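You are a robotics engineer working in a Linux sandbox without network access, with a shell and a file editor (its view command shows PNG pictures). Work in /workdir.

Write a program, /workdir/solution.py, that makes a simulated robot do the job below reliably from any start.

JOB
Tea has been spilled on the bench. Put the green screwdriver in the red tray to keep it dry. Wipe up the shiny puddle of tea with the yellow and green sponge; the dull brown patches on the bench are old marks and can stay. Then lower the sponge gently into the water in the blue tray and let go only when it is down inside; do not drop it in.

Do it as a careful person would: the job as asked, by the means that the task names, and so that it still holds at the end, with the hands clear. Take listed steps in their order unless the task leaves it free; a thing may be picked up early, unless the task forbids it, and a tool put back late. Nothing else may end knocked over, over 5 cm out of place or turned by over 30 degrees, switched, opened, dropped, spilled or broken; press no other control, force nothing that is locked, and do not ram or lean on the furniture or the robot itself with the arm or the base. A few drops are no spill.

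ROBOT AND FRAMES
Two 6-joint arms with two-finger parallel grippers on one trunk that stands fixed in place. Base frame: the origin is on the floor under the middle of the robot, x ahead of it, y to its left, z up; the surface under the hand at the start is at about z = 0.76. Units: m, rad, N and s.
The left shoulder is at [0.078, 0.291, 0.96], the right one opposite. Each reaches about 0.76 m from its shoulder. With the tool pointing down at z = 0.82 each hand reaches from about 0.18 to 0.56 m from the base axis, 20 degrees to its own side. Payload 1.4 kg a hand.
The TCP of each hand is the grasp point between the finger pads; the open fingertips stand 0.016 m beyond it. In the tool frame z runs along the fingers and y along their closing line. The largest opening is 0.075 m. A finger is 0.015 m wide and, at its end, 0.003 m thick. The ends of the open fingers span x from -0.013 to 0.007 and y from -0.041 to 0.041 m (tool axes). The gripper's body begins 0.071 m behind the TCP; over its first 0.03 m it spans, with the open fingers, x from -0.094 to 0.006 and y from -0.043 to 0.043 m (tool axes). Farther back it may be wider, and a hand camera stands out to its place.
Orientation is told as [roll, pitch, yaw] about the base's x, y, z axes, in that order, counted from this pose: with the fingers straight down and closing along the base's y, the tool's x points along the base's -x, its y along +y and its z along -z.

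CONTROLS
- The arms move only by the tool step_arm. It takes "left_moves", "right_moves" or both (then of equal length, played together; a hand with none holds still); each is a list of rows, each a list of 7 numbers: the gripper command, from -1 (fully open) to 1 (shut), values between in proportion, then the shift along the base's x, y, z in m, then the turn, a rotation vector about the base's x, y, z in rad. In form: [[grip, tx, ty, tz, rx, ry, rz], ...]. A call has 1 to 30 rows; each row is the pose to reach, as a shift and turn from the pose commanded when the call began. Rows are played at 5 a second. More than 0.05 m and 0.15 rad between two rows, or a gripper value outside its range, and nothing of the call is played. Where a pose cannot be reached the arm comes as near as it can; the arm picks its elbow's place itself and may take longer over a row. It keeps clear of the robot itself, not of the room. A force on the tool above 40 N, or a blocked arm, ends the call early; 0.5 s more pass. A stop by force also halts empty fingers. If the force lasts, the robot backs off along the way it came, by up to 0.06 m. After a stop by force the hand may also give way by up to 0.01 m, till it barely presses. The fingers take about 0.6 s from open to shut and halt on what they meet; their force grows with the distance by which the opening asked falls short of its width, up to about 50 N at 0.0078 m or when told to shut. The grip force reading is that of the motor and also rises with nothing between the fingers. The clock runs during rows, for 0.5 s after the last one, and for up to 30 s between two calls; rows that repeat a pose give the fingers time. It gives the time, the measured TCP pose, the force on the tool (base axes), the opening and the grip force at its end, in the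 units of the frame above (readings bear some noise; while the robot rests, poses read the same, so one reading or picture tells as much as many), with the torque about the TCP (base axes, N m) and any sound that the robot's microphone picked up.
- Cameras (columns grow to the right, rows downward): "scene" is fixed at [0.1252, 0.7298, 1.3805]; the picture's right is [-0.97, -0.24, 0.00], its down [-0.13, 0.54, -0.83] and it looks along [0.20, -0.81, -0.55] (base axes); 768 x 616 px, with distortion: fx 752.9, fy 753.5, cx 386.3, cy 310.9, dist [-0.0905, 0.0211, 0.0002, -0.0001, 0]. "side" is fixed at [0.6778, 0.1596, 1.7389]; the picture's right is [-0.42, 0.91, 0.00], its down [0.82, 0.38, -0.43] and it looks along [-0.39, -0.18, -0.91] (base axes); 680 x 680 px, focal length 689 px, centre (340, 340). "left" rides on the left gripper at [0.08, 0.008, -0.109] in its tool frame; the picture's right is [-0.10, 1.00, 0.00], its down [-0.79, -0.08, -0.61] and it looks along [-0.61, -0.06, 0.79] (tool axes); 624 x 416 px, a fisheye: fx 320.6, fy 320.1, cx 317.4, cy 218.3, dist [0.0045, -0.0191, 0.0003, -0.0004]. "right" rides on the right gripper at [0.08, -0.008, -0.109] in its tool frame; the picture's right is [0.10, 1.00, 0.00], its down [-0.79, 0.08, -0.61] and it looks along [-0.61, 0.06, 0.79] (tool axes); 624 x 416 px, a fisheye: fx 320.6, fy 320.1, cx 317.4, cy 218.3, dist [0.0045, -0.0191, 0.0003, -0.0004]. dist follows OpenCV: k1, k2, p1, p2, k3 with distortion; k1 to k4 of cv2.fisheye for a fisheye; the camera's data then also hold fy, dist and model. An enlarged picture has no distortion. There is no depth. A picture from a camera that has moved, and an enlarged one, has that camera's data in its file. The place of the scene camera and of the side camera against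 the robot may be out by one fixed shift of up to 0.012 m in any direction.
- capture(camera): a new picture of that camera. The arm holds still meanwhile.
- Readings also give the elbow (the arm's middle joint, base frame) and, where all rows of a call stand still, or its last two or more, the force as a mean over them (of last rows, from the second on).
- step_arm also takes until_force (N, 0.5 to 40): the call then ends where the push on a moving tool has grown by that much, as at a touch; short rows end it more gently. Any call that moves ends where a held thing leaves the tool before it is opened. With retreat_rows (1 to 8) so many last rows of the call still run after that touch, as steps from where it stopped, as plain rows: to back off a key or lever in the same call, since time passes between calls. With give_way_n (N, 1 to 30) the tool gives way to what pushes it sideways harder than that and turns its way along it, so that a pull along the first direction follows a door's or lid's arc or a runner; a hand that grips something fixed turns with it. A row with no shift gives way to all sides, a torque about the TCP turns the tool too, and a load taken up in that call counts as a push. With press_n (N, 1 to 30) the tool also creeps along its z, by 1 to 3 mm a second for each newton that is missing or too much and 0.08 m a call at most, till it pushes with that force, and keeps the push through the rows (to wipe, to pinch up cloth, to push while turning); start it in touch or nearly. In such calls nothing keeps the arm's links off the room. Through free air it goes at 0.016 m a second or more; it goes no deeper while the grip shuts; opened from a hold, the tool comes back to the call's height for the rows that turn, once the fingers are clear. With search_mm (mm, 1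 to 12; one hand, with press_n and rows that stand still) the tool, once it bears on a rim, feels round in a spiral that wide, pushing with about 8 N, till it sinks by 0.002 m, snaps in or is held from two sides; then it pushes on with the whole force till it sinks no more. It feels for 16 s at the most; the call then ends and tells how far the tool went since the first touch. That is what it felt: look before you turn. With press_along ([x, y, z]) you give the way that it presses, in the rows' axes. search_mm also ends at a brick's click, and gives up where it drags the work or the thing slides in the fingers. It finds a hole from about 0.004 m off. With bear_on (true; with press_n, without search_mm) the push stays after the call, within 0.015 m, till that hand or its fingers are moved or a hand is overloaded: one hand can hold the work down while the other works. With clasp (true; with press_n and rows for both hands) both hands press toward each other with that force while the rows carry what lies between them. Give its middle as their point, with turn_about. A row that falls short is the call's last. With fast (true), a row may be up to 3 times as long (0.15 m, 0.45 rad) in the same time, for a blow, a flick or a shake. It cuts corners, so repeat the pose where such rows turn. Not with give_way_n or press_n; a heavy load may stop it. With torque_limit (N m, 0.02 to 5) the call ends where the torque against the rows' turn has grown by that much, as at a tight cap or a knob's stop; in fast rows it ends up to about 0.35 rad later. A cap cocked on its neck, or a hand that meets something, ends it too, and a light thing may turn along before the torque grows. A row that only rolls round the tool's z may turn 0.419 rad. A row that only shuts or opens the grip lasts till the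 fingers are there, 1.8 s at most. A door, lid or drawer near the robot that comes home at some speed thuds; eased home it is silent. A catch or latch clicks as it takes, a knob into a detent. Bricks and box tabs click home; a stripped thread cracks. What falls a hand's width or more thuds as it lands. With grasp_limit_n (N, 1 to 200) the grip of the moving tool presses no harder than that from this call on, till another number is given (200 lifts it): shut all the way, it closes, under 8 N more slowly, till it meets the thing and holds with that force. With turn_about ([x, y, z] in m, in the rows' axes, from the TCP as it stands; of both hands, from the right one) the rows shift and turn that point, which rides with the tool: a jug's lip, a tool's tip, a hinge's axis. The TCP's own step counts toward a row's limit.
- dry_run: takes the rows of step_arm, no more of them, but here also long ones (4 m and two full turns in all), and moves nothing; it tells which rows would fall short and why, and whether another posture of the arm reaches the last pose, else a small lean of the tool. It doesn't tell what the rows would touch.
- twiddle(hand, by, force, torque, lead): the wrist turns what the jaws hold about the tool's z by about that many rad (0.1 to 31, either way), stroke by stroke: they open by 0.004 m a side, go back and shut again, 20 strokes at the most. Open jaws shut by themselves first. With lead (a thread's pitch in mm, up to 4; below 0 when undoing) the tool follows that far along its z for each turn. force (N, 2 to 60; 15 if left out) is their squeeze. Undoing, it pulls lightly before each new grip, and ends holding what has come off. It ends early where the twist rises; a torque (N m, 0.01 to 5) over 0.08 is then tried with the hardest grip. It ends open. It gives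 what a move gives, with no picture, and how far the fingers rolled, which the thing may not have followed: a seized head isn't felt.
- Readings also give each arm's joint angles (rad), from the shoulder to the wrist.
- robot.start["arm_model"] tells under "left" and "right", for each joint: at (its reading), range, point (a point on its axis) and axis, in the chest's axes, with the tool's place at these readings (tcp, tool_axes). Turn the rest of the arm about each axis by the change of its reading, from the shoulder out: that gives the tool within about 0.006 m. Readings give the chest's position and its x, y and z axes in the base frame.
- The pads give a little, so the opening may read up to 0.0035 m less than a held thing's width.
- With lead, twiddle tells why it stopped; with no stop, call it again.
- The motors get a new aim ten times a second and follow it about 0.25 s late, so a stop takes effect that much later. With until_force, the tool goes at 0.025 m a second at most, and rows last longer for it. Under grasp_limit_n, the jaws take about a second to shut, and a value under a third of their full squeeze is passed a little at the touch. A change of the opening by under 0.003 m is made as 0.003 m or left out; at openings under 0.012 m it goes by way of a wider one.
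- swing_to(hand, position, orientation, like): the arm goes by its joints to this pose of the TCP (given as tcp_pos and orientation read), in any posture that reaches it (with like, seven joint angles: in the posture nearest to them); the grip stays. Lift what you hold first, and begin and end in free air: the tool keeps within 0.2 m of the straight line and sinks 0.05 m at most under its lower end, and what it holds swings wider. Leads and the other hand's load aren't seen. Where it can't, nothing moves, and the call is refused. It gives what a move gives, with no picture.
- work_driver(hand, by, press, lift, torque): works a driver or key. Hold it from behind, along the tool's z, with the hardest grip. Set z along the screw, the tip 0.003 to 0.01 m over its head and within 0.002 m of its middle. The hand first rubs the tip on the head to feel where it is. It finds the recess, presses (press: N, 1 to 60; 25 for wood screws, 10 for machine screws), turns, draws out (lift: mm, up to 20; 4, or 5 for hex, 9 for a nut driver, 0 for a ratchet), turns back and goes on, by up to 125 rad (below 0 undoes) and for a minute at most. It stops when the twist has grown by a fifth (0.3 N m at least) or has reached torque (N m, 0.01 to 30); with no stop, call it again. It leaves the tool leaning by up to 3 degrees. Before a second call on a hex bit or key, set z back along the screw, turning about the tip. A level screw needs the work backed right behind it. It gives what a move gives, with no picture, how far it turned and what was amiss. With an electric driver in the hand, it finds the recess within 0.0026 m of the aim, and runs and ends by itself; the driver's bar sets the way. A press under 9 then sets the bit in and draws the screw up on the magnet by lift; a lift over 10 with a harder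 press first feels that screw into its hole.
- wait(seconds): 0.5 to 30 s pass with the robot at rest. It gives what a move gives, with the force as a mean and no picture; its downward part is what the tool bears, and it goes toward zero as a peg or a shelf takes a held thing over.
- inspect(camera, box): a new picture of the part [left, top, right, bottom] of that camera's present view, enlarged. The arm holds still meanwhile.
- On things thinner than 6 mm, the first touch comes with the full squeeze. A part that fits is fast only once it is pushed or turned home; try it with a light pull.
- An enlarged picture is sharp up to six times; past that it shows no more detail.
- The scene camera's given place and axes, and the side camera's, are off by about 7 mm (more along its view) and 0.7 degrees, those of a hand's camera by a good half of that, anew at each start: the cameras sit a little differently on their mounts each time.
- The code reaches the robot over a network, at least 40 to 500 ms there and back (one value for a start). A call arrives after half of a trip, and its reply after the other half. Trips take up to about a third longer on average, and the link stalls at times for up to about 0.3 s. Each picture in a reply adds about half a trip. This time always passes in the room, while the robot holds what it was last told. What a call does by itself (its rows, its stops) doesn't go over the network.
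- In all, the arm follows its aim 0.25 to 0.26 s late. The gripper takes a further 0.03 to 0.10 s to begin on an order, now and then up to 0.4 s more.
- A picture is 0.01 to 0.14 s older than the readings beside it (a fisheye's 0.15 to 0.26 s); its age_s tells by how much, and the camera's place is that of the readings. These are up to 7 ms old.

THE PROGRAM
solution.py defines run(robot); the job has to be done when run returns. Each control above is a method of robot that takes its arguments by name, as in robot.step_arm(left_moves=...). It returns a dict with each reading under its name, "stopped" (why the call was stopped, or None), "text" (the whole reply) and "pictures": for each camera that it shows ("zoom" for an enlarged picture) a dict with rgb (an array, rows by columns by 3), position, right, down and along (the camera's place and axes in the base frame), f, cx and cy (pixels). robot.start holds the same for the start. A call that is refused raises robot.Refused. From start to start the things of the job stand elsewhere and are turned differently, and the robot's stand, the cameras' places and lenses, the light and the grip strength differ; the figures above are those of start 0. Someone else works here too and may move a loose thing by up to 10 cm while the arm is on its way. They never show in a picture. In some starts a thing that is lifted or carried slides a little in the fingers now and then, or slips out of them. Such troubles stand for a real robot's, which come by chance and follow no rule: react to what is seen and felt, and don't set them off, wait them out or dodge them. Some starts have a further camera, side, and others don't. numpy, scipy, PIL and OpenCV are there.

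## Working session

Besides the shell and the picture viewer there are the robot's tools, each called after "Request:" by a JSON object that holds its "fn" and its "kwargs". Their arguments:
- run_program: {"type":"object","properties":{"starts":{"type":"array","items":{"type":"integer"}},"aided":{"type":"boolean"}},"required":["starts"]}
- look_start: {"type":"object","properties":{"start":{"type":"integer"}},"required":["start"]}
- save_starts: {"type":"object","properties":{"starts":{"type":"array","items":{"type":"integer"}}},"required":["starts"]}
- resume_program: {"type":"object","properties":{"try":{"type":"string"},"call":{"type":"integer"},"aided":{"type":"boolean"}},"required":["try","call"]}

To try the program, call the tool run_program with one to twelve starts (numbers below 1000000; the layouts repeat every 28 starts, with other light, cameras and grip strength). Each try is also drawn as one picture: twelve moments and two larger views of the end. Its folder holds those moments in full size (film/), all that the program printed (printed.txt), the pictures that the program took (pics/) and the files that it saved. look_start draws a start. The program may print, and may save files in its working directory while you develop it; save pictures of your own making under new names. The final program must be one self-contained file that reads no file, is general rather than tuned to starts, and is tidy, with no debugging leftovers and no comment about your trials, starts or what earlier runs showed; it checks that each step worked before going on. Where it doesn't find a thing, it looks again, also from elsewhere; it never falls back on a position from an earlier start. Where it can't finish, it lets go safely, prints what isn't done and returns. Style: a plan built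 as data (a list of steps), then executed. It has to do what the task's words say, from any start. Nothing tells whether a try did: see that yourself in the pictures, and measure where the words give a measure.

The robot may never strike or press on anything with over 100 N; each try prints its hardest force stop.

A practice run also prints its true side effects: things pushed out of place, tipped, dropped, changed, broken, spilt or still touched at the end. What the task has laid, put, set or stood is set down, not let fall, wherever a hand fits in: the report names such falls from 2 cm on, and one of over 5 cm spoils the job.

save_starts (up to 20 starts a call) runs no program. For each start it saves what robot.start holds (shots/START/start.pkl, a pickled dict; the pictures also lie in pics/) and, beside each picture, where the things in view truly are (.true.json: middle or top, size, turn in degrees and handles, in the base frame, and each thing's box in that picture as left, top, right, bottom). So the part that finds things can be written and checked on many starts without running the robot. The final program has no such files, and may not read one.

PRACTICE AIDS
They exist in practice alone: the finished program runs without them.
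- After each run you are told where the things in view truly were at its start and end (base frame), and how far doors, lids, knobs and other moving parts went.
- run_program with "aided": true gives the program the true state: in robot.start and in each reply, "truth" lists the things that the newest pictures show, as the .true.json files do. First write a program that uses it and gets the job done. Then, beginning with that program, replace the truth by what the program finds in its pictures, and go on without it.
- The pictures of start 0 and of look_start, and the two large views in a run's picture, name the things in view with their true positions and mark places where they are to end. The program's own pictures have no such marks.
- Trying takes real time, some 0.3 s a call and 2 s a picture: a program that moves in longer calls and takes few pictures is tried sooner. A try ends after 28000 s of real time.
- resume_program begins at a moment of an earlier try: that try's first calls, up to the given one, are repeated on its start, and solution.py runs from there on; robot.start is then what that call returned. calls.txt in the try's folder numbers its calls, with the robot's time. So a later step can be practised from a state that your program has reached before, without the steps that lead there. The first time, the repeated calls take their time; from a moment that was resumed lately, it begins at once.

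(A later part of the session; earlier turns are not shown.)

```bash
cd /workdir; cat src/g_job.py src/z_dev.py
```

```text
# ------------------------------------------------------------------ the job

PARKED = {"left": frame((0.29, 0.35, 0.97), (0, 0, -0.5)) @ DOWN,
          "right": frame((0.29, -0.33, 0.97), (0, 0, 0.6)) @ DOWN}
LOOKOUTS = [(hand, frame((x, side * y, 0.98), (0, 0, side * yaw)) @ DOWN)
            for x, y, yaw in ((0.36, 0.08, -0.3), (0.50, 0.20, 0.0), (0.30, 0.22, 0.0), (0.42, 0.42, 0.3))
            for hand, side in (("left", 1), ("right", -1))]
GRIP_FORCE = {"screwdriver": 35, "sponge": 7}
HELD_WIDTH = {"screwdriver": (0.009, 0.024), "sponge": (0.015, 0.07)}
TRAVEL_HEIGHT = BENCH + 0.11
LIGHT_TOUCH = {"press_n": 2, "press_along": [0, 0, -1]}


def apart(pose, other, shift, turn):
    """Whether two poses differ by more than this shift or this turn."""
    return (np.linalg.norm(pose[:3, 3] - other[:3, 3]) > shift
            or np.linalg.norm(turn_of(pose @ np.linalg.inv(other))) > turn)


class Job:
    """The robot's skills.  Each checks its own outcome and raises Setback if that is not as meant."""

    def __init__(self, robot):
        self.robot = robot
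        self.world = World()
        self.arms = {hand: Arm(robot, hand, self.world) for hand in HANDS}
        self.fixed = [name for name in ("scene", "side") if name in robot.start["pictures"]]
        self.puddle = self.tea = self.watched = None
        self.clutter = np.ones(Surface.GRID.shape, bool)
        self.views = {}
        self.take_in(robot.start["pictures"])

    # -- looking

    def take_in(self, pictures):
        self.views = {name: View(name, picture) for name, picture in pictures.items() if name in self.world.slot}
        for name, view in self.views.items():
            arm = self.arms.get(name)
            if arm:
                if arm.grip == -1 and arm.width > FULL_OPENING - 0.001:
                    arm.mount.learn(view, arm.reading)
                view.given[:3, 3] += arm.reading[:3, :3] @ arm.mount.shift
                view.pivot = arm.reading[:3, 3]
                self.world.hand_moved(name, np.linalg.norm(arm.joints - arm.joints_at_look))
                arm.joints_at_look = arm.joints
            else:
                view.hide(np.vstack([arm.balls() for arm in self.arms.values()]))
            view.pose = view.corrected(self.world.error(name))
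            for holder in self.arms.values():
                if holder.load:
                    view.blank(carry(holder.pose @ holder.hold, grid_of(*np.outer(SIZE[holder.load], [-0.5, 0.5]))))
        held = [arm.load for arm in self.arms.values()]
        self.world.update(list(self.views.values()), [thing for thing in SIZE if thing not in held])

    def look(self, *hands):
        """New pictures from the fixed cameras and from these hands."""
        self.take_in({name: self.robot.capture(camera=name)["pictures"][name] for name in [*self.fixed, *hands]})

    def search(self, found, what):
        """Looks from one place after another, with the free hands, until found() is true."""
        if found():
            return
        self.look(*HANDS)
        for hand, lookout in LOOKOUTS:
            if found():
                return
            arm = self.arms[hand]
            self.park(self.other(arm))
            if arm.load is None and arm.can_follow([lookout]):
                self.travel(arm, lookout)
                self.look(hand)
        if not found():
            raise Setback("cannot see the " + what)

    def find(self, *things):
        for thing in things:
            self.search(lambda: thing in self.world.known, thing)

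    # -- moving

    def other(self, arm):
        return self.arms[HANDS[1 - HANDS.index(arm.hand)]]

    def check(self, arm, stop=None):
        """Raises if the hand has lost its load or its move was stopped."""
        if arm.load and not (HELD_WIDTH[arm.load][0] < arm.width < HELD_WIDTH[arm.load][1] and arm.squeeze > 1):
            thing, arm.load = arm.load, None
            raise Setback("the %s is not in the fingers" % thing)
        if stop:
            raise Setback("the %s hand was stopped (%s)" % (arm.hand, stop))

    def move(self, arm, *goals, **options):
        self.check(arm, arm.move(*goals, **options))

    def travel(self, arm, goal):
        """Takes an empty hand to the goal, over everything on the bench."""
        def lifted(pose):
            return raised(pose, max(TRAVEL_HEIGHT - pose[2, 3], 0))
        self.move(arm, lifted(arm.pose), lifted(goal), goal)

    def park(self, arm):
        if arm.load is None and arm.miss(PARKED[arm.hand]) > 0.03:
            arm.open_to(FULL_OPENING)
            self.travel(arm, PARKED[arm.hand])

    def lift(self, arm):
        """Raises the load until it clears the trays' rims."""
        for _ in range(2):
            missing = BENCH + CARRY_GAP - carry(arm.pose @ arm.hold, BODY[arm.load])[:, 2].min()
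            if missing > 0.015:
                self.move(arm, raised(arm.pose, missing), pace=0.015)

    def bring_over(self, arm, goal):
        """Takes the load to just over the goal, or higher after a long way, on which the arm sags unseen."""
        far = np.linalg.norm(arm.pose[:2, 3] - goal[:2, 3]) > 0.03
        if far:
            self.lift(arm)
        self.move(arm, raised(goal, CARRY_GAP if far else HOVER_GAP), pace=0.025 if far else 0.012)

    def touch_down(self, arm, goal, tolerance=0.014):
        """Lets the hand creep down until it bears on something, which must be at the goal's height."""
        for _ in range(3):
            before = arm.pose[2, 3]
            rows = int(np.clip((before - goal[2, 3]) / 0.003 + 5, 5, 22))
            self.check(arm, arm.play([arm.pose] * rows, **LIGHT_TOUCH))
            if arm.pose[2, 3] < goal[2, 3] - 0.004 or arm.pose[2, 3] > before - 0.002:
                break
        print("touch", ((arm.pose - goal)[:3, 3] * 1000).round())
        if arm.pose[2, 3] > goal[2, 3] + tolerance:
            raise Setback("the %s hand met something on the way down" % arm.hand)

    def stroke(self, arm, start, end):
        """Drags the load over the bench with a light touch.  The soft arm lags: that is made up, then eased off."""
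        def drag(*shifts):
            self.move(arm, *[frame((*shift, 0)) @ arm.pose for shift in shifts], pace=0.009, **LIGHT_TOUCH)

        self.touch_down(arm, start)
        drag(end[:2, 3] - arm.pose[:2, 3])
        lag = end[:2, 3] - arm.pose[:2, 3]
        print("lag", (lag * 1000).round())
        drag(lag, lag, lag, -0.1 * (end - start)[:2, 3])
        self.lift(arm)

    def let_go(self, arm, opening):
        """Opens the fingers, takes the weight off them and draws them back."""
        arm.open_to(opening)
        arm.load = None
        arm.work_fingers(4)
        ways = ((0, 0.014), (0.03, 0.025), (0.04, 0.075))
        self.move(arm, *[raised(backed(arm.pose, back), up) for back, up in ways], pace=0.012)

    def set_aside(self, arm):
        """Sets the load down on a free part of the bench, near where it was taken from."""
        thing, shifts = arm.load, grid_of(np.arange(-0.3, 0.31, 0.02), np.arange(-0.3, 0.31, 0.02), [0])
        places = frame(shifts) @ arm.taken_from
        tools, body = places @ np.linalg.inv(arm.hold), carry(places, BODY[thing])
        free = np.minimum(clearance(self.world, body), hand_clearance(self.world, tools, FULL_OPENING, thing)) > 0.01
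        free &= within_reach(arm, tools) & ~grown(self.clutter | self.tea, 6)[Surface.GRID.cell(body)].any(1)
        free &= [self.world.tray_at(place[:2, 3]) is None for place in places]
        index, _ = best_reachable(arm, tools, np.where(free, 20 * np.linalg.norm(shifts, axis=1), np.inf))
        goal = arm.taken_from @ np.linalg.inv(arm.hold) if index is None else tools[index]
        self.bring_over(arm, goal)
        self.touch_down(arm, goal)
        self.let_go(arm, RELEASE_OPENING[thing])

    def recover(self):
        """After a setback: lifts the hands clear and takes a fresh look."""
        for arm in self.arms.values():
            if arm.load:
                self.lift(arm)
            elif arm.pose[2, 3] < TRAVEL_HEIGHT - 0.03:
                self.let_go(arm, arm.width + 0.012)
            self.park(arm)
        self.look(*HANDS)

    # -- taking things

    def take(self, thing):
        """The arm that holds the thing, which is picked up first if need be."""
        for arm in self.arms.values():
            if arm.load == thing:
                return arm
        arm, grasp = self.approach(thing)
        self.straddle(arm, thing, grasp)
        arm.taken_from = self.world.pose(thing)
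        arm.hold = np.linalg.inv(grasp)
        arm.hold[[0, 2], 3] = (np.linalg.inv(arm.pose) @ arm.taken_from)[[0, 2], 3]
        arm.open_to(0)
        arm.work_fingers(8, grasp_limit_n=GRIP_FORCE[thing])
        arm.load = thing
        self.world.forget(thing)
        self.check(arm)
        self.lift(arm)
        self.look(arm.hand)
        return arm

    def approach(self, thing):
        """Brings the best suited hand over the thing, until a look from there confirms the choice."""
        def wiping(arm, grasp):
            wet = thing == "sponge" and self.tea.any()
            return choose_strokes(self.world, arm, grasp, self.tea, self.clutter)[1] / 4 if wet else 0.0

        arm = grasp = None
        for _ in range(5):
            self.find(thing, HOME[thing])
            if arm and not apart(arm.pose, backed(self.world.pose(thing) @ grasp, 0.09), 0.025, 0.25):
                return arm, grasp
            arm, grasp = choose_grasp(self.world, self.arms.values(), thing, HOME[thing], wiping)
            if arm is None:
                raise Setback("neither hand can take the %s to the %s" % (thing, HOME[thing]))
            self.park(self.other(arm))
            arm.open_to(FULL_OPENING)
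            self.travel(arm, backed(self.world.pose(thing) @ grasp, 0.09))
            self.look(arm.hand)
        raise Setback("the %s does not stay where it is seen" % thing)

    def straddle(self, arm, thing, grasp):
        """Lines the open fingers up just over the thing, then lowers them around it."""
        planned = self.world.pose(thing)

        def offset(standoff):
            self.look(arm.hand)
            if thing not in self.world.known or apart(self.world.pose(thing), planned, 0.025, 0.3):
                raise Setback("the %s has moved" % thing)
            off = np.abs((np.linalg.inv(arm.pose) @ backed(self.world.pose(thing) @ grasp, standoff))[:3, 3])
            print("off", (off * 1000).round(1))
            return off

        standoff = SIZE[thing][2] - TIP_GAP[thing] + 0.014
        for _ in range(4):
            self.move(arm, backed(self.world.pose(thing) @ grasp, standoff), pace=0.02)
            if (offset(standoff) < [0.006, 0.0025, 0.01]).all():
                break
        if thing == "screwdriver":
            arm.open_to(GRASP_OPENING[thing])
            arm.work_fingers()
            arm.move(backed(self.world.pose(thing) @ grasp, 0.004), pace=0.008, until_force=18)
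            self.touch_down(arm, self.world.pose(thing) @ grasp, 0.009)
            return
        for _ in range(3):
            arm.move(self.world.pose(thing) @ grasp, pace=0.008, until_force=18)
            if (offset(0) < [0.008, 0.007, 0.005]).all():
                return
        raise Setback("the fingers do not get around the %s" % thing)

    # -- the steps of the plan

    def survey(self):
        surface = Surface()

        def puddle_found():
            surface.add(self.views.values())
            self.puddle = surface.puddle()
            return self.puddle is not None

        for arm in self.arms.values():
            self.park(arm)
        self.look(*HANDS)
        self.search(puddle_found, "puddle")
        self.tea = self.puddle
        self.watched = grown(self.puddle, 2) | (grown(self.puddle, 20) & ~grown(~surface.clean() & ~grown(self.puddle, 3), 4))
        self.clutter = opened(~surface.bare(), 1)
        self.find(*SIZE)
        for thing in HOME:
            local = carry(np.linalg.inv(self.world.pose(thing)), Surface.GRID.at(BENCH))
            self.clutter &= box_distance(local, SIZE[thing]) > 0.012

    def put_away(self, thing):
        arm, tray, world = self.take(thing), HOME[thing], self.world
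        planned = goal = cost = None
        for _ in range(6):
            self.find(tray)
            if planned is None or apart(world.pose(tray), planned, 0.012, 0.1) or arm.strain([goal])[0] > cost + 1:
                planned = world.pose(tray)
                tool, cost = choose_laying(world, arm, thing, tray, np.linalg.inv(arm.hold))
                if tool is None:
                    self.set_aside(arm)
                    raise Setback("the %s is out of reach with this grasp" % tray)
                in_tray = np.linalg.inv(planned) @ tool
            goal = world.pose(tray) @ in_tray
            gap = np.clip(arm.pose[2, 3] - goal[2, 3], HOVER_GAP - 0.01, HOVER_GAP + 0.01)
            if not apart(arm.pose, raised(goal, gap), 0.008, 0.08):
                break
            self.bring_over(arm, goal)
            self.look(arm.hand)
        self.touch_down(arm, goal)
        self.look(arm.hand)
        body = carry(np.linalg.inv(world.pose(tray)) @ arm.pose @ arm.hold, BODY[thing])
        if tray not in world.known or box_distance(body, TRAY).max() > 0:
            raise Setback("the %s is not inside the %s" % (thing, tray))
        self.let_go(arm, RELEASE_OPENING[thing])
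        self.look(arm.hand)
        self.park(arm)
        self.look(*HANDS)
        self.confirm(thing)

    def confirm(self, thing):
        self.find(thing, HOME[thing])
        if self.world.tray_at(self.world.pose(thing)[:2, 3]) != HOME[thing]:
            raise Setback("the %s does not lie in the %s" % (thing, HOME[thing]))

    def wipe_up(self, thing):
        arm = self.take(thing)
        for _ in range(4):
            strokes = self.plan_strokes(arm)
            for start, end in strokes:
                self.bring_over(arm, start)
                self.stroke(arm, start, end)
            left = self.tea_left(arm, frame((end - start)[:3, 3] / 2) @ start)
            print("tea left cm2", left.sum() * 0.04)
            self.tea = grown(left, 4)
            if not left.any():
                return
        raise Setback("some tea stays on the bench")

    def plan_strokes(self, arm):
        """Plans the strokes and brings the sponge over their start; plans anew if a tray has moved meanwhile."""
        for _ in range(3):
            trays = [self.world.pose(tray) for tray in TRAYS]
            strokes, _ = choose_strokes(self.world, arm, np.linalg.inv(arm.hold), self.tea, self.clutter)
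            if strokes is None:
                self.set_aside(arm)
                raise Setback("the tea is out of reach with this grasp")
            print("strokes", (strokes @ arm.hold)[..., :2, 3].round(3).tolist(), np.degrees(heading(strokes[0, 0] @ arm.hold)).round(), _)
            self.bring_over(arm, strokes[0, 0])
            self.look(arm.hand)
            if not any(apart(self.world.pose(tray), before, 0.008, 0.1) for tray, before in zip(TRAYS, trays)):
                return strokes
        raise Setback("the trays do not stay where they are seen")

    def tea_left(self, arm, tool):
        """Holds the sponge to one side of the wiped place, then to another, until all of it has been seen."""
        angles = np.arange(12) * np.pi / 6
        shifts = 0.14 * np.c_[np.cos(angles), np.sin(angles), np.zeros(12)]
        asides = frame(shifts) @ tool
        over_red = box_distance(carry(np.linalg.inv(self.world.pose("red tray")) @ asides @ arm.hold, BODY["sponge"]), TRAY)
        costs = (over_red.min(1) < 0) - np.abs(shifts @ tool[:3, 1]) / 0.14 - 0.1 * np.sign(shifts[:, 1] * PARKED[arm.hand][1, 3])
        held_up = raised(asides, CARRY_GAP)
        usable = (arm.strain(held_up) < 2.5) & (hand_clearance(self.world, held_up, SPONGE[1], "sponge") > 0.02)
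        surface = Surface()
        for index in [i for i in np.argsort(costs) if usable[i]][:5]:
            if arm.can_follow([held_up[index]]):
                self.bring_over(arm, asides[index])
                self.look(*HANDS)
                surface.add(self.views.values())
                print("seen", (surface.seen[grown(self.puddle, 2)] > 0.3).mean())
                if (surface.seen[grown(self.puddle, 2)] > 0.3).mean() > 0.99:
                    return surface.amber() & self.watched
        raise Setback("cannot see the wiped place")

    def withdraw(self):
        for arm in self.arms.values():
            self.park(arm)
        for thing in HOME:
            self.confirm(thing)

    def give_up(self):
        """Sets down whatever is still held and draws the hands clear."""
        for arm in self.arms.values():
            if arm.load:
                attempt(self, self.put_away, [arm.load], 1)
            if arm.load:
                attempt(self, self.set_aside, [arm], 2)
        attempt(self, self.recover, [], 2)


# ------------------------------------------------------------------ the plan

PLAN = [
    ("find the things and the puddle", Job.survey, []),
    ("put the screwdriver in the red tray", Job.put_away, ["screwdriver"]),
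    ("wipe up the tea with the sponge", Job.wipe_up, ["sponge"]),
    ("lower the sponge into the water in the blue tray", Job.put_away, ["sponge"]),
    ("draw the hands clear and check the trays", Job.withdraw, []),
]


def attempt(job, action, arguments, tries):
    """Whether the action worked, in so many tries."""
    for number in range(tries):
        try:
            if number:
                job.recover()
            action(*arguments)
            return True
        except (Setback, job.robot.Refused) as setback:
            print("Setback:", setback)
    return False


def run(robot):
    job = Job(robot)
    for number, (words, action, arguments) in enumerate(PLAN):
        if not attempt(job, action, [job, *arguments], 6):
            job.give_up()
            print("Not done:", "; ".join(step[0] for step in PLAN[number:]))
            return
        print("Done:", words)


# ---- development wrapper (not part of the final program)
import pickle as _pk, traceback as _tb
_run = run
_OUT = []
_print = print
def print(*a): _OUT.append(' '.join(str(x) for x in a))
_LOG = []
def _truth(reply):
    o = {}
    for t in reply.get('truth') or []:
        n = t['name']
        if n == 'terminal screwdriver':
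            y = np.radians(t['yaw']); o['screwdriver'] = np.array([t['centre'][0]-0.0315*np.cos(y), t['centre'][1]-0.0315*np.sin(y), y])
        if n == 'tray reject': o['red tray'] = np.array([*t['top'][:2], np.radians(t['yaw'])])
        if n == 'TO TEST tray': o['blue tray'] = np.array([*t['centre'][:2], np.radians(t['yaw'])])
        if n == 'sponge':
            c = np.array(t['corners'])[:, :2]; a, b = c[1]-c[0], c[2]-c[1]; d = a if a@a > b@b else b
            o['sponge'] = np.array([*t['centre'][:2], np.arctan2(d[1], d[0])])
    return o
class _Spy:
    def __init__(s, robot): s.r = robot; s.start = robot.start; s.Refused = robot.Refused; s.n = 0; s.truth = _truth(robot.start); s.raw = {}
    def __getattr__(s, name):
        def call(**k):
            r = getattr(s.r, name)(**k); s.n += 1
            _LOG.append((name, k, {a: b for a, b in r.items() if a != 'pictures'}, {c: ({a: b for a, b in p.items() if a != 'rgb'}, cv2.imencode('.png', np.asarray(p['rgb']))[1]) for c, p in (r.get('pictures') or {}).items()}))
            s.truth.update(_truth(r)); s.raw.update({t['name']: t for t in r.get('truth') or []})
            extra = {a: b for a, b in r.items() if a not in s.start and 'joints allow' not in a and 'mean force' not in a and a not in ('taken', 'pictures')}
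            if name == 'step_arm':
                h = 'left' if 'left_moves' in k else 'right'
                print(f"   #{s.n} t{r['t']} {h[0]} x{len(k[h+'_moves'])} {({a: b for a, b in k.items() if 'moves' not in a}) or ''} p{r[h+'_tcp_pos']} F{r[h+'_contact_force']} w{r[h+'_width']} g{r[h+'_grasp_force']}", ('STOP ' + r['stopped'][:110]) if r['stopped'] else '', {a: str(b)[:160] for a, b in extra.items() if a != 'stopped'} or '')
            elif name == 'dry_run' and any('short' in a for a in r): print('   dry', r['text'][:200])
            return r
        return call
def run(robot):
    spy = _Spy(robot); take = Job.take_in
    def take_in(self, pictures):
        take(self, pictures); views = self.views; w = self.world; out = []
        for t in SIZE:
            if t in w.known:
                x = w.x[w.slot[t]]; sb = ''.join(c[0].upper() if c == 'side' else c[0] for c in w.seen_by[t])
                if t in spy.truth: d = x - spy.truth[t]; out.append(f"{t[:3]}:{sb} e{d[0]*1000:.0f},{d[1]*1000:.0f},{np.degrees(wrap(d[2], np.pi)):.0f}")
                else: out.append(f"{t[:3]}:{sb} {x[0]*1000:.0f},{x[1]*1000:.0f},{np.degrees(wrap(x[2])):.0f}")
        for h in HANDS:
            if h in views: e = w.error(h); out.append(f"{h[0]}E {np.degrees(e[:3]).round(1)} {(e[3:]*1000).round(0)}")
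        for a in self.arms.values():
            t = spy.raw.get({'screwdriver': 'terminal screwdriver'}.get(a.load, a.load))
            if t: m = (a.pose @ a.hold @ frame((0.0315 * (a.load == 'screwdriver'), 0, 0))); out.append(f"held est {m[:3, 3].round(3)} tilt {np.degrees(np.arcsin(m[2, :2])).round(0)} true {t['centre']} {t.get('foot_top_z', t.get('top_z'))} {t.get('tilt', '')}")
        print(f"  look #{spy.n}", ' | '.join(out)); _LOG.append(('look', {c: v.pose for c, v in views.items()}, {a.hand: (a.pose, None if a.hold is None else a.hold.copy(), a.load) for a in self.arms.values()}, w.x.copy()))
    Job.take_in = take_in
    try: _run(spy)
    finally:
        Job.take_in = take
        _pk.dump(({a: b for a, b in robot.start.items()}, _LOG), open('log.pkl', 'wb'))
        open('dev.txt', 'w').write('\n'.join(_OUT) + '\n')
        _print(' / '.join(l[:90] for l in _OUT if l.startswith(('Setback', 'Not done', 'tea left'))), 't', [e[2]['t'] for e in _LOG if e[0] == 'step_arm'][-1:])
```

Request:
{"fn": "run_program", "kwargs": {"starts": [60,61,62,63,64,65,66,67,68,69,70,71], "aided": true}}

```text
start 60: the program ran to its end; ended at 211 s after 122 calls; force stops 0; side effects: none; picture: runs/014_start60/film.png
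truly, at the start (base frame, m): terminal screwdriver middle [0.349, -0.191, 0.768], turned -31.0 degrees; tray reject top [0.64, -0.01, 0.763], turned 0.0 degrees; sponge middle [0.459, 0.18, 0.776]; TO TEST tray middle [0.649, 0.206, 0.78], turned 160.0 degrees; lead plug middle [0.428, -0.131, 0.764], turned to 0.0 degrees (shut 0.0, open 75.0); lead cable middle [0.441, -0.182, 0.763], turned to -0.0 degrees (shut 0.0, open 75.0); output lead middle [0.458, -0.217, 0.763], turned -141.0 degrees; rubber band middle [0.471, -0.229, 0.761], turned -90.0 degrees; wire offcut middle [0.441, -0.276, 0.761], turned -90.0 degrees; wire offcut middle [0.429, -0.291, 0.761], turned -90.0 degrees; wire offcut middle [0.452, -0.276, 0.761], turned -90.0 degrees; wire offcut middle [0.417, -0.312, 0.761], turned -90.0 degrees; lead plug middle [0.465, -0.3, 0.764], turned to -0.1 degrees (shut 0.0, open 75.0); crimping pliers middle [0.567, -0.17, 0.766], turned 12.0 degrees; lead plug middle [0.451, -0.337, 0.764], turned to -0.1 degrees (shut 0.0, open 75.0); wire offcut middle [0.41, -0.355, 0.761], turned -90.0 degrees
truly, at the end (base frame, m): terminal screwdriver middle [0.649, 0.017, 0.772], turned -15.0 degrees; tray reject top [0.635, -0.013, 0.763], turned 1.0 degrees; sponge middle [0.644, 0.215, 0.78]; TO TEST tray middle [0.649, 0.206, 0.78], turned 160.0 degrees; wire offcut middle [0.41, -0.355, 0.761], turned -90.0 degrees; wire offcut middle [0.417, -0.312, 0.761], turned -90.0 degrees; wire offcut middle [0.429, -0.291, 0.761], turned -90.0 degrees; lead plug middle [0.451, -0.337, 0.764], turned to -0.1 degrees (shut 0.0, open 75.0); wire offcut middle [0.441, -0.276, 0.761], turned -90.0 degrees; wired led driver middle [0.334, -0.499, 0.77], turned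 15.0 degrees; wired led driver middle [0.369, -0.488, 0.77], turned 16.0 degrees; wire offcut middle [0.452, -0.276, 0.761], turned -90.0 degrees; lead plug middle [0.465, -0.3, 0.764], turned to -0.1 degrees (shut 0.0, open 75.0); wired led driver middle [0.405, -0.477, 0.77], turned 16.0 degrees; terminal release button middle [0.368, -0.513, 0.779], slid to -0.0 (shut 0.0, open 0.002); wired led driver middle [0.436, -0.456, 0.77], turned 16.0 degrees
truly, parts that move: lead plug turns from 0 (shut) to 75 (open) degrees: 0 at the start, 0 to 0 on the way, 0 at the end; lead cable turns from 0 (shut) to 75 (open) degrees: -0 at the start, -0.1 to -0 on the way, -0 at the end; lead plug turns from 0 (shut) to 75 (open) degrees: -0.1 at the start, -0.1 to -0.1 on the way, -0.1 at the end; lead plug turns from 0 (shut) to 75 (open) degrees: -0.1 at the start, -0.1 to -0.1 on the way, -0.1 at the end; terminal release button slides from 0 (shut) to 2 (open) mm: -0 at the start, -0 to -0 on the way, -0 at the end; lead cable turns from 0 (shut) to 75 (open) degrees: -0 at the start, -0 to -0 on the way, -0 at the end; lead cable turns from 0 (shut) to 75 (open) degrees: -0.1 at the start, -0.1 to -0.1 on the way, -0.1 at the end; crimping pliers handle turns from 0 (shut) to 32 (open) degrees: 0 at the start, 0 to 0 on the way, 0 at the end
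tea left cm2 0.0 t [208.1]

start 61: the program ran to its end; ended at 175 s after 118 calls; force stops 0; side effects: none; picture: runs/014_start61/film.png
truly, at the start (base frame, m): terminal screwdriver middle [0.257, -0.089, 0.768], turned -122.0 degrees; tray reject top [0.54, 0.04, 0.763], turned 0.0 degrees; sponge middle [0.32, 0.165, 0.776]; TO TEST tray middle [0.549, 0.259, 0.78], turned 98.0 degrees; lead plug middle [0.328, -0.081, 0.764], turned to 0.0 degrees (shut 0.0, open 75.0); lead cable middle [0.341, -0.132, 0.763], turned to -0.0 degrees (shut 0.0, open 75.0); output lead middle [0.358, -0.167, 0.763], turned -141.0 degrees; rubber band middle [0.371, -0.179, 0.761], turned -90.0 degrees; crimping pliers middle [0.467, -0.12, 0.766], turned 12.0 degrees; wire offcut middle [0.34, -0.227, 0.761], turned -90.0 degrees; wire offcut middle [0.352, -0.226, 0.761], turned -90.0 degrees; wire offcut middle [0.329, -0.241, 0.761], turned -90.0 degrees; crimping pliers handle middle [0.471, -0.148, 0.766], turned to 0.0 degrees (shut 0.0, open 32.0); wire offcut middle [0.317, -0.262, 0.761], turned -90.0 degrees; lead plug middle [0.365, -0.251, 0.764], turned to -0.1 degrees (shut 0.0, open 75.0); REJECT tray middle [0.54, 0.04, 0.78], turned 0.0 degrees
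truly, at the end (base frame, m): terminal screwdriver middle [0.556, 0.037, 0.772], turned -2.0 degrees; tray reject top [0.539, 0.043, 0.763], turned 0.0 degrees; sponge middle [0.554, 0.27, 0.78]; TO TEST tray middle [0.549, 0.259, 0.78], turned 98.0 degrees; wire offcut middle [0.31, -0.306, 0.761], turned -90.0 degrees; lead plug middle [0.351, -0.287, 0.764], turned to -0.1 degrees (shut 0.0, open 75.0); wired led driver middle [0.336, -0.406, 0.77], turned 16.0 degrees; wire offcut middle [0.317, -0.262, 0.761], turned -90.0 degrees; terminal release button middle [0.335, -0.431, 0.779], slid to -0.0 (shut 0.0, open 0.002); lead cable middle [0.373, -0.335, 0.763], turned to -0.1 degrees (shut 0.0, open 75.0); wired led driver middle [0.305, -0.427, 0.77], turned 16.0 degrees; lead cable middle [0.378, -0.302, 0.763], turned to -0.1 degrees (shut 0.0, open 75.0); lead plug middle [0.375, -0.37, 0.764], turned to -0.0 degrees (shut 0.0, open 75.0); wire offcut middle [0.329, -0.241, 0.761], turned -90.0 degrees; terminal release button middle [0.304, -0.452, 0.779], slid to -0.0 (shut 0.0, open 0.002); wired led driver middle [0.269, -0.438, 0.77], turned 16.0 degrees
truly, parts that move: lead plug turns from 0 (shut) to 75 (open) degrees: 0 at the start, 0 to 0 on the way, 0 at the end; lead cable turns from 0 (shut) to 75 (open) degrees: -0 at the start, -0 to -0 on the way, -0 at the end; crimping pliers handle turns from 0 (shut) to 32 (open) degrees: 0 at the start, 0 to 0 on the way, 0 at the end; lead plug turns from 0 (shut) to 75 (open) degrees: -0.1 at the start, -0.1 to -0.1 on the way, -0.1 at the end; lead plug turns from 0 (shut) to 75 (open) degrees: -0.1 at the start, -0.1 to -0.1 on the way, -0.1 at the end; terminal release button slides from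 0 (shut) to 2 (open) mm: -0 at the start, -0 to -0 on the way, -0 at the end; lead cable turns from 0 (shut) to 75 (open) degrees: -0.1 at the start, -0.1 to -0.1 on the way, -0.1 at the end; lead cable turns from 0 (shut) to 75 (open) degrees: -0.1 at the start, -0.1 to -0.1 on the way, -0.1 at the end
tea left cm2 0.0 t [173.4]

start 62: the program ran to its end; ended at 201 s after 118 calls; force stops 0; side effects: none; picture: runs/014_start62/film.png
truly, at the start (base frame, m): terminal screwdriver middle [0.321, -0.294, 0.768], turned -94.0 degrees; tray reject top [0.59, -0.01, 0.763], turned 0.0 degrees; sponge middle [0.355, 0.11, 0.776]; TO TEST tray middle [0.593, 0.171, 0.78], turned -2.0 degrees; lead plug middle [0.378, -0.131, 0.764], turned to 0.0 degrees (shut 0.0, open 75.0); lead cable middle [0.391, -0.182, 0.763], turned to -0.0 degrees (shut 0.0, open 75.0); output lead middle [0.408, -0.217, 0.763], turned -141.0 degrees; rubber band middle [0.421, -0.229, 0.761], turned -90.0 degrees; wire offcut middle [0.39, -0.277, 0.761], turned -90.0 degrees; wire offcut middle [0.402, -0.276, 0.761], turned -90.0 degrees; wire offcut middle [0.379, -0.291, 0.761], turned -90.0 degrees; wire offcut middle [0.367, -0.312, 0.761], turned -90.0 degrees; lead plug middle [0.415, -0.301, 0.764], turned to -0.1 degrees (shut 0.0, open 75.0); crimping pliers middle [0.517, -0.17, 0.766], turned 12.0 degrees; crimping pliers handle middle [0.521, -0.198, 0.766], turned to 0.0 degrees (shut 0.0, open 32.0); lead plug middle [0.401, -0.337, 0.764], turned to -0.1 degrees (shut 0.0, open 75.0)
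truly, at the end (base frame, m): terminal screwdriver middle [0.604, 0.005, 0.772], turned -14.0 degrees; tray reject top [0.592, -0.011, 0.763], turned 0.0 degrees; sponge middle [0.591, 0.171, 0.78]; TO TEST tray middle [0.593, 0.171, 0.78], turned -2.0 degrees; wire offcut middle [0.367, -0.312, 0.761], turned -90.0 degrees; wire offcut middle [0.36, -0.356, 0.761], turned -90.0 degrees; wire offcut middle [0.379, -0.291, 0.761], turned -90.0 degrees; wire offcut middle [0.39, -0.277, 0.761], turned -90.0 degrees; lead plug middle [0.401, -0.337, 0.764], turned to -0.1 degrees (shut 0.0, open 75.0); wire offcut middle [0.402, -0.276, 0.761], turned -90.0 degrees; lead plug middle [0.415, -0.301, 0.764], turned to -0.1 degrees (shut 0.0, open 75.0); lead cable middle [0.428, -0.352, 0.763], turned to -0.1 degrees (shut 0.0, open 75.0); lead cable middle [0.423, -0.385, 0.763], turned to -0.1 degrees (shut 0.0, open 75.0); output lead middle [0.408, -0.217, 0.763], turned -141.0 degrees; wired led driver middle [0.386, -0.456, 0.77], turned 16.0 degrees; wired led driver middle [0.319, -0.488, 0.77], turned 16.0 degrees
truly, parts that move: lead plug turns from 0 (shut) to 75 (open) degrees: 0 at the start, 0 to 0 on the way, 0 at the end; lead cable turns from 0 (shut) to 75 (open) degrees: -0 at the start, -0 to -0 on the way, -0 at the end; lead plug turns from 0 (shut) to 75 (open) degrees: -0.1 at the start, -0.1 to -0.1 on the way, -0.1 at the end; crimping pliers handle turns from 0 (shut) to 32 (open) degrees: 0 at the start, 0 to 0 on the way, 0 at the end; lead plug turns from 0 (shut) to 75 (open) degrees: -0.1 at the start, -0.1 to -0.1 on the way, -0.1 at the end; lead cable turns from 0 (shut) to 75 (open) degrees: -0.1 at the start, -0.1 to -0.1 on the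 way, -0.1 at the end; lead cable turns from 0 (shut) to 75 (open) degrees: -0.1 at the start, -0.1 to -0.1 on the way, -0.1 at the end; lead cable turns from 0 (shut) to 75 (open) degrees: -0 at the start, -0 to -0 on the way, -0 at the end
tea left cm2 0.0 t [198.8]

start 63: the program ran to its end; ended at 159 s after 117 calls; force stops 0; side effects: none; picture: runs/014_start63/film.png
truly, at the start (base frame, m): terminal screwdriver middle [0.226, -0.077, 0.768], turned -117.0 degrees; tray reject top [0.54, 0.04, 0.763], turned 0.0 degrees; sponge middle [0.276, 0.308, 0.776]; TO TEST tray middle [0.543, 0.258, 0.78], turned -53.0 degrees; lead plug middle [0.328, -0.081, 0.764], turned to 0.0 degrees (shut 0.0, open 75.0); lead cable middle [0.341, -0.132, 0.763], turned to -0.0 degrees (shut 0.0, open 75.0); output lead middle [0.358, -0.167, 0.763], turned -141.0 degrees; rubber band middle [0.371, -0.179, 0.761], turned -90.0 degrees; wire offcut middle [0.34, -0.227, 0.761], turned -90.0 degrees; wire offcut middle [0.352, -0.226, 0.761], turned -90.0 degrees; wire offcut middle [0.329, -0.241, 0.761], turned -90.0 degrees; crimping pliers middle [0.467, -0.12, 0.766], turned 12.0 degrees; wire offcut middle [0.317, -0.262, 0.761], turned -90.0 degrees; crimping pliers handle middle [0.471, -0.148, 0.766], turned to 0.0 degrees (shut 0.0, open 32.0); lead plug middle [0.365, -0.251, 0.764], turned to -0.1 degrees (shut 0.0, open 75.0); lead plug middle [0.351, -0.287, 0.764], turned to -0.1 degrees (shut 0.0, open 75.0)
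truly, at the end (base frame, m): terminal screwdriver middle [0.557, 0.038, 0.772], turned -2.0 degrees; tray reject top [0.54, 0.042, 0.763], turned 0.0 degrees; sponge middle [0.534, 0.274, 0.78]; TO TEST tray middle [0.543, 0.258, 0.78], turned -53.0 degrees; wire offcut middle [0.31, -0.306, 0.761], turned -90.0 degrees; lead plug middle [0.351, -0.287, 0.764], turned to -0.1 degrees (shut 0.0, open 75.0); wire offcut middle [0.317, -0.262, 0.761], turned -90.0 degrees; wired led driver middle [0.336, -0.406, 0.77], turned 16.0 degrees; lead cable middle [0.373, -0.335, 0.763], turned to -0.1 degrees (shut 0.0, open 75.0); terminal release button middle [0.335, -0.431, 0.779], slid to -0.0 (shut 0.0, open 0.002); wired led driver middle [0.305, -0.427, 0.77], turned 16.0 degrees; lead cable middle [0.378, -0.302, 0.763], turned to -0.1 degrees (shut 0.0, open 75.0); wire offcut middle [0.329, -0.241, 0.761], turned -90.0 degrees; lead plug middle [0.375, -0.37, 0.764], turned to -0.0 degrees (shut 0.0, open 75.0); wired led driver middle [0.269, -0.438, 0.77], turned 16.0 degrees; terminal release button middle [0.304, -0.452, 0.779], slid to -0.0 (shut 0.0, open 0.002)
truly, parts that move: lead plug turns from 0 (shut) to 75 (open) degrees: 0 at the start, 0 to 0 on the way, 0 at the end; lead cable turns from 0 (shut) to 75 (open) degrees: -0 at the start, -0 to -0 on the way, -0 at the end; crimping pliers handle turns from 0 (shut) to 32 (open) degrees: 0 at the start, 0 to 0 on the way, 0 at the end; lead plug turns from 0 (shut) to 75 (open) degrees: -0.1 at the start, -0.1 to -0.1 on the way, -0.1 at the end; lead plug turns from 0 (shut) to 75 (open) degrees: -0.1 at the start, -0.1 to -0.1 on the way, -0.1 at the end; lead cable turns from 0 (shut) to 75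 (open) degrees: -0.1 at the start, -0.1 to -0.1 on the way, -0.1 at the end; lead cable turns from 0 (shut) to 75 (open) degrees: -0.1 at the start, -0.1 to -0.1 on the way, -0.1 at the end; lead plug turns from 0 (shut) to 75 (open) degrees: -0 at the start, -0 to -0 on the way, -0 at the end
tea left cm2 0.0 t [158.4]

start 64: the program ran to its end; ended at 172 s after 129 calls; force stops 0; side effects: none; picture: runs/014_start64/film.png
truly, at the start (base frame, m): terminal screwdriver middle [0.236, -0.152, 0.768], turned 81.0 degrees; tray reject top [0.54, -0.01, 0.763], turned 0.0 degrees; sponge middle [0.279, 0.245, 0.776]; TO TEST tray middle [0.471, 0.21, 0.78], turned -139.0 degrees; lead plug middle [0.328, -0.131, 0.764], turned to 0.0 degrees (shut 0.0, open 75.0); lead cable middle [0.341, -0.182, 0.763], turned to -0.0 degrees (shut 0.0, open 75.0); output lead middle [0.358, -0.217, 0.763], turned -141.0 degrees; rubber band middle [0.371, -0.229, 0.761], turned -90.0 degrees; crimping pliers middle [0.467, -0.17, 0.766], turned 12.0 degrees; wire offcut middle [0.34, -0.277, 0.761], turned -90.0 degrees; wire offcut middle [0.352, -0.276, 0.761], turned -90.0 degrees; crimping pliers handle middle [0.471, -0.198, 0.766], turned to 0.0 degrees (shut 0.0, open 32.0); wire offcut middle [0.329, -0.291, 0.761], turned -90.0 degrees; REJECT tray middle [0.54, -0.01, 0.78], turned 0.0 degrees; lead plug middle [0.365, -0.301, 0.764], turned to -0.1 degrees (shut 0.0, open 75.0); wire offcut middle [0.317, -0.312, 0.761], turned -90.0 degrees
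truly, at the end (base frame, m): terminal screwdriver middle [0.51, -0.001, 0.772], turned 136.0 degrees; tray reject top [0.539, -0.013, 0.763], turned 0.0 degrees; sponge middle [0.474, 0.213, 0.78]; TO TEST tray middle [0.471, 0.21, 0.78], turned -139.0 degrees; wire offcut middle [0.31, -0.356, 0.761], turned -90.0 degrees; wire offcut middle [0.317, -0.312, 0.761], turned -90.0 degrees; lead plug middle [0.351, -0.337, 0.764], turned to -0.1 degrees (shut 0.0, open 75.0); wire offcut middle [0.329, -0.291, 0.761], turned -90.0 degrees; lead plug middle [0.365, -0.301, 0.764], turned to -0.1 degrees (shut 0.0, open 75.0); wire offcut middle [0.34, -0.277, 0.761], turned -90.0 degrees; wire offcut middle [0.352, -0.276, 0.761], turned -90.0 degrees; lead cable middle [0.378, -0.352, 0.763], turned to -0.1 degrees (shut 0.0, open 75.0); lead cable middle [0.373, -0.385, 0.763], turned to -0.1 degrees (shut 0.0, open 75.0); output lead middle [0.399, -0.347, 0.762], turned -10.0 degrees; output lead middle [0.391, -0.389, 0.762], turned -153.0 degrees; lead plug middle [0.375, -0.42, 0.764], turned to -0.0 degrees (shut 0.0, open 75.0)
truly, parts that move: lead plug turns from 0 (shut) to 75 (open) degrees: 0 at the start, 0 to 0 on the way, 0 at the end; lead cable turns from 0 (shut) to 75 (open) degrees: -0 at the start, -0 to -0 on the way, -0 at the end; crimping pliers handle turns from 0 (shut) to 32 (open) degrees: 0 at the start, 0 to 0 on the way, 0 at the end; lead plug turns from 0 (shut) to 75 (open) degrees: -0.1 at the start, -0.1 to -0.1 on the way, -0.1 at the end; lead plug turns from 0 (shut) to 75 (open) degrees: -0.1 at the start, -0.1 to -0.1 on the way, -0.1 at the end; lead cable turns from 0 (shut) to 75 (open) degrees: -0.1 at the start, -0.1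 to -0.1 on the way, -0.1 at the end; lead cable turns from 0 (shut) to 75 (open) degrees: -0.1 at the start, -0.1 to -0.1 on the way, -0.1 at the end; lead plug turns from 0 (shut) to 75 (open) degrees: -0 at the start, -0 to -0 on the way, -0 at the end
tea left cm2 0.0 t [171.6]

start 65: the program ran to its end; ended at 198 s after 120 calls; force stops 0; side effects: none; picture: runs/014_start65/film.png
truly, at the start (base frame, m): terminal screwdriver middle [0.312, -0.235, 0.768], turned 90.0 degrees; tray reject top [0.64, -0.01, 0.763], turned 0.0 degrees; sponge middle [0.393, 0.234, 0.776]; TO TEST tray middle [0.706, 0.192, 0.78], turned 162.0 degrees; lead plug middle [0.428, -0.131, 0.764], turned to 0.0 degrees (shut 0.0, open 75.0); lead cable middle [0.441, -0.182, 0.763], turned to -0.0 degrees (shut 0.0, open 75.0); output lead middle [0.458, -0.217, 0.763], turned -141.0 degrees; rubber band middle [0.471, -0.229, 0.761], turned -90.0 degrees; wire offcut middle [0.44, -0.277, 0.761], turned -90.0 degrees; wire offcut middle [0.429, -0.291, 0.761], turned -90.0 degrees; wire offcut middle [0.452, -0.276, 0.761], turned -90.0 degrees; wire offcut middle [0.417, -0.312, 0.761], turned -90.0 degrees; lead plug middle [0.465, -0.301, 0.764], turned to -0.1 degrees (shut 0.0, open 75.0); wire offcut middle [0.41, -0.356, 0.761], turned -90.0 degrees; lead plug middle [0.451, -0.337, 0.764], turned to -0.1 degrees (shut 0.0, open 75.0); crimping pliers middle [0.567, -0.17, 0.766], turned 12.0 degrees
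truly, at the end (base frame, m): terminal screwdriver middle [0.659, 0.007, 0.772], turned 0.0 degrees; tray reject top [0.637, -0.013, 0.763], turned 1.0 degrees; sponge middle [0.692, 0.195, 0.78]; TO TEST tray middle [0.706, 0.192, 0.78], turned 162.0 degrees; wire offcut middle [0.41, -0.356, 0.761], turned -90.0 degrees; wire offcut middle [0.417, -0.312, 0.761], turned -90.0 degrees; wire offcut middle [0.429, -0.291, 0.761], turned -90.0 degrees; wired led driver middle [0.334, -0.499, 0.77], turned 15.0 degrees; lead plug middle [0.451, -0.337, 0.764], turned to -0.1 degrees (shut 0.0, open 75.0); wire offcut middle [0.44, -0.277, 0.761], turned -90.0 degrees; wired led driver middle [0.369, -0.488, 0.77], turned 16.0 degrees; wire offcut middle [0.452, -0.276, 0.761], turned -90.0 degrees; wired led driver middle [0.405, -0.477, 0.77], turned 16.0 degrees; terminal release button middle [0.332, -0.523, 0.779], slid to -0.0 (shut 0.0, open 0.002); terminal release button middle [0.368, -0.513, 0.779], slid to -0.0 (shut 0.0, open 0.002); lead plug middle [0.465, -0.301, 0.764], turned to -0.1 degrees (shut 0.0, open 75.0)
truly, parts that move: lead plug turns from 0 (shut) to 75 (open) degrees: 0 at the start, 0 to 0 on the way, 0 at the end; lead cable turns from 0 (shut) to 75 (open) degrees: -0 at the start, -0.1 to -0 on the way, -0 at the end; lead plug turns from 0 (shut) to 75 (open) degrees: -0.1 at the start, -0.1 to -0.1 on the way, -0.1 at the end; lead plug turns from 0 (shut) to 75 (open) degrees: -0.1 at the start, -0.1 to -0.1 on the way, -0.1 at the end; terminal release button slides from 0 (shut) to 2 (open) mm: -0 at the start, -0 to -0 on the way, -0 at the end; lead cable turns from 0 (shut) to 75 (open) degrees: -0.1 at the start, -0.1 to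 -0.1 on the way, -0.1 at the end; lead cable turns from 0 (shut) to 75 (open) degrees: -0.1 at the start, -0.1 to -0.1 on the way, -0.1 at the end; lead cable turns from 0 (shut) to 75 (open) degrees: -0 at the start, -0 to -0 on the way, -0 at the end
tea left cm2 0.0 t [197.3]

start 66: the program ran to its end; ended at 220 s after 125 calls; force stops 0; side effects: none; picture: runs/014_start66/film.png
truly, at the start (base frame, m): terminal screwdriver middle [0.277, -0.232, 0.768], turned -63.0 degrees; tray reject top [0.59, -0.01, 0.763], turned 0.0 degrees; sponge middle [0.36, 0.258, 0.776]; TO TEST tray middle [0.637, 0.207, 0.78], turned 58.0 degrees; lead plug middle [0.378, -0.131, 0.764], turned to 0.0 degrees (shut 0.0, open 75.0); lead cable middle [0.391, -0.182, 0.763], turned to -0.0 degrees (shut 0.0, open 75.0); output lead middle [0.408, -0.217, 0.763], turned -141.0 degrees; rubber band middle [0.421, -0.229, 0.761], turned -90.0 degrees; wire offcut middle [0.39, -0.277, 0.761], turned -90.0 degrees; wire offcut middle [0.402, -0.276, 0.761], turned -90.0 degrees; wire offcut middle [0.379, -0.291, 0.761], turned -90.0 degrees; wire offcut middle [0.367, -0.312, 0.761], turned -90.0 degrees; lead plug middle [0.415, -0.301, 0.764], turned to -0.1 degrees (shut 0.0, open 75.0); crimping pliers middle [0.517, -0.17, 0.766], turned 12.0 degrees; crimping pliers handle middle [0.521, -0.198, 0.766], turned to 0.0 degrees (shut 0.0, open 32.0); lead plug middle [0.401, -0.337, 0.764], turned to -0.1 degrees (shut 0.0, open 75.0)
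truly, at the end (base frame, m): terminal screwdriver middle [0.603, -0.01, 0.772], turned -6.0 degrees; tray reject top [0.59, -0.01, 0.763], turned 0.0 degrees; sponge middle [0.633, 0.191, 0.78]; TO TEST tray middle [0.637, 0.207, 0.78], turned 58.0 degrees; wire offcut middle [0.367, -0.312, 0.761], turned -90.0 degrees; wire offcut middle [0.36, -0.356, 0.761], turned -90.0 degrees; wire offcut middle [0.379, -0.291, 0.761], turned -90.0 degrees; lead plug middle [0.401, -0.337, 0.764], turned to -0.1 degrees (shut 0.0, open 75.0); wire offcut middle [0.39, -0.277, 0.761], turned -90.0 degrees; wire offcut middle [0.402, -0.276, 0.761], turned -90.0 degrees; lead plug middle [0.415, -0.301, 0.764], turned to -0.1 degrees (shut 0.0, open 75.0); lead cable middle [0.428, -0.352, 0.763], turned to -0.1 degrees (shut 0.0, open 75.0); lead cable middle [0.423, -0.385, 0.763], turned to -0.1 degrees (shut 0.0, open 75.0); wired led driver middle [0.386, -0.456, 0.77], turned 16.0 degrees; output lead middle [0.408, -0.217, 0.763], turned -141.0 degrees; wired led driver middle [0.355, -0.477, 0.77], turned 16.0 degrees
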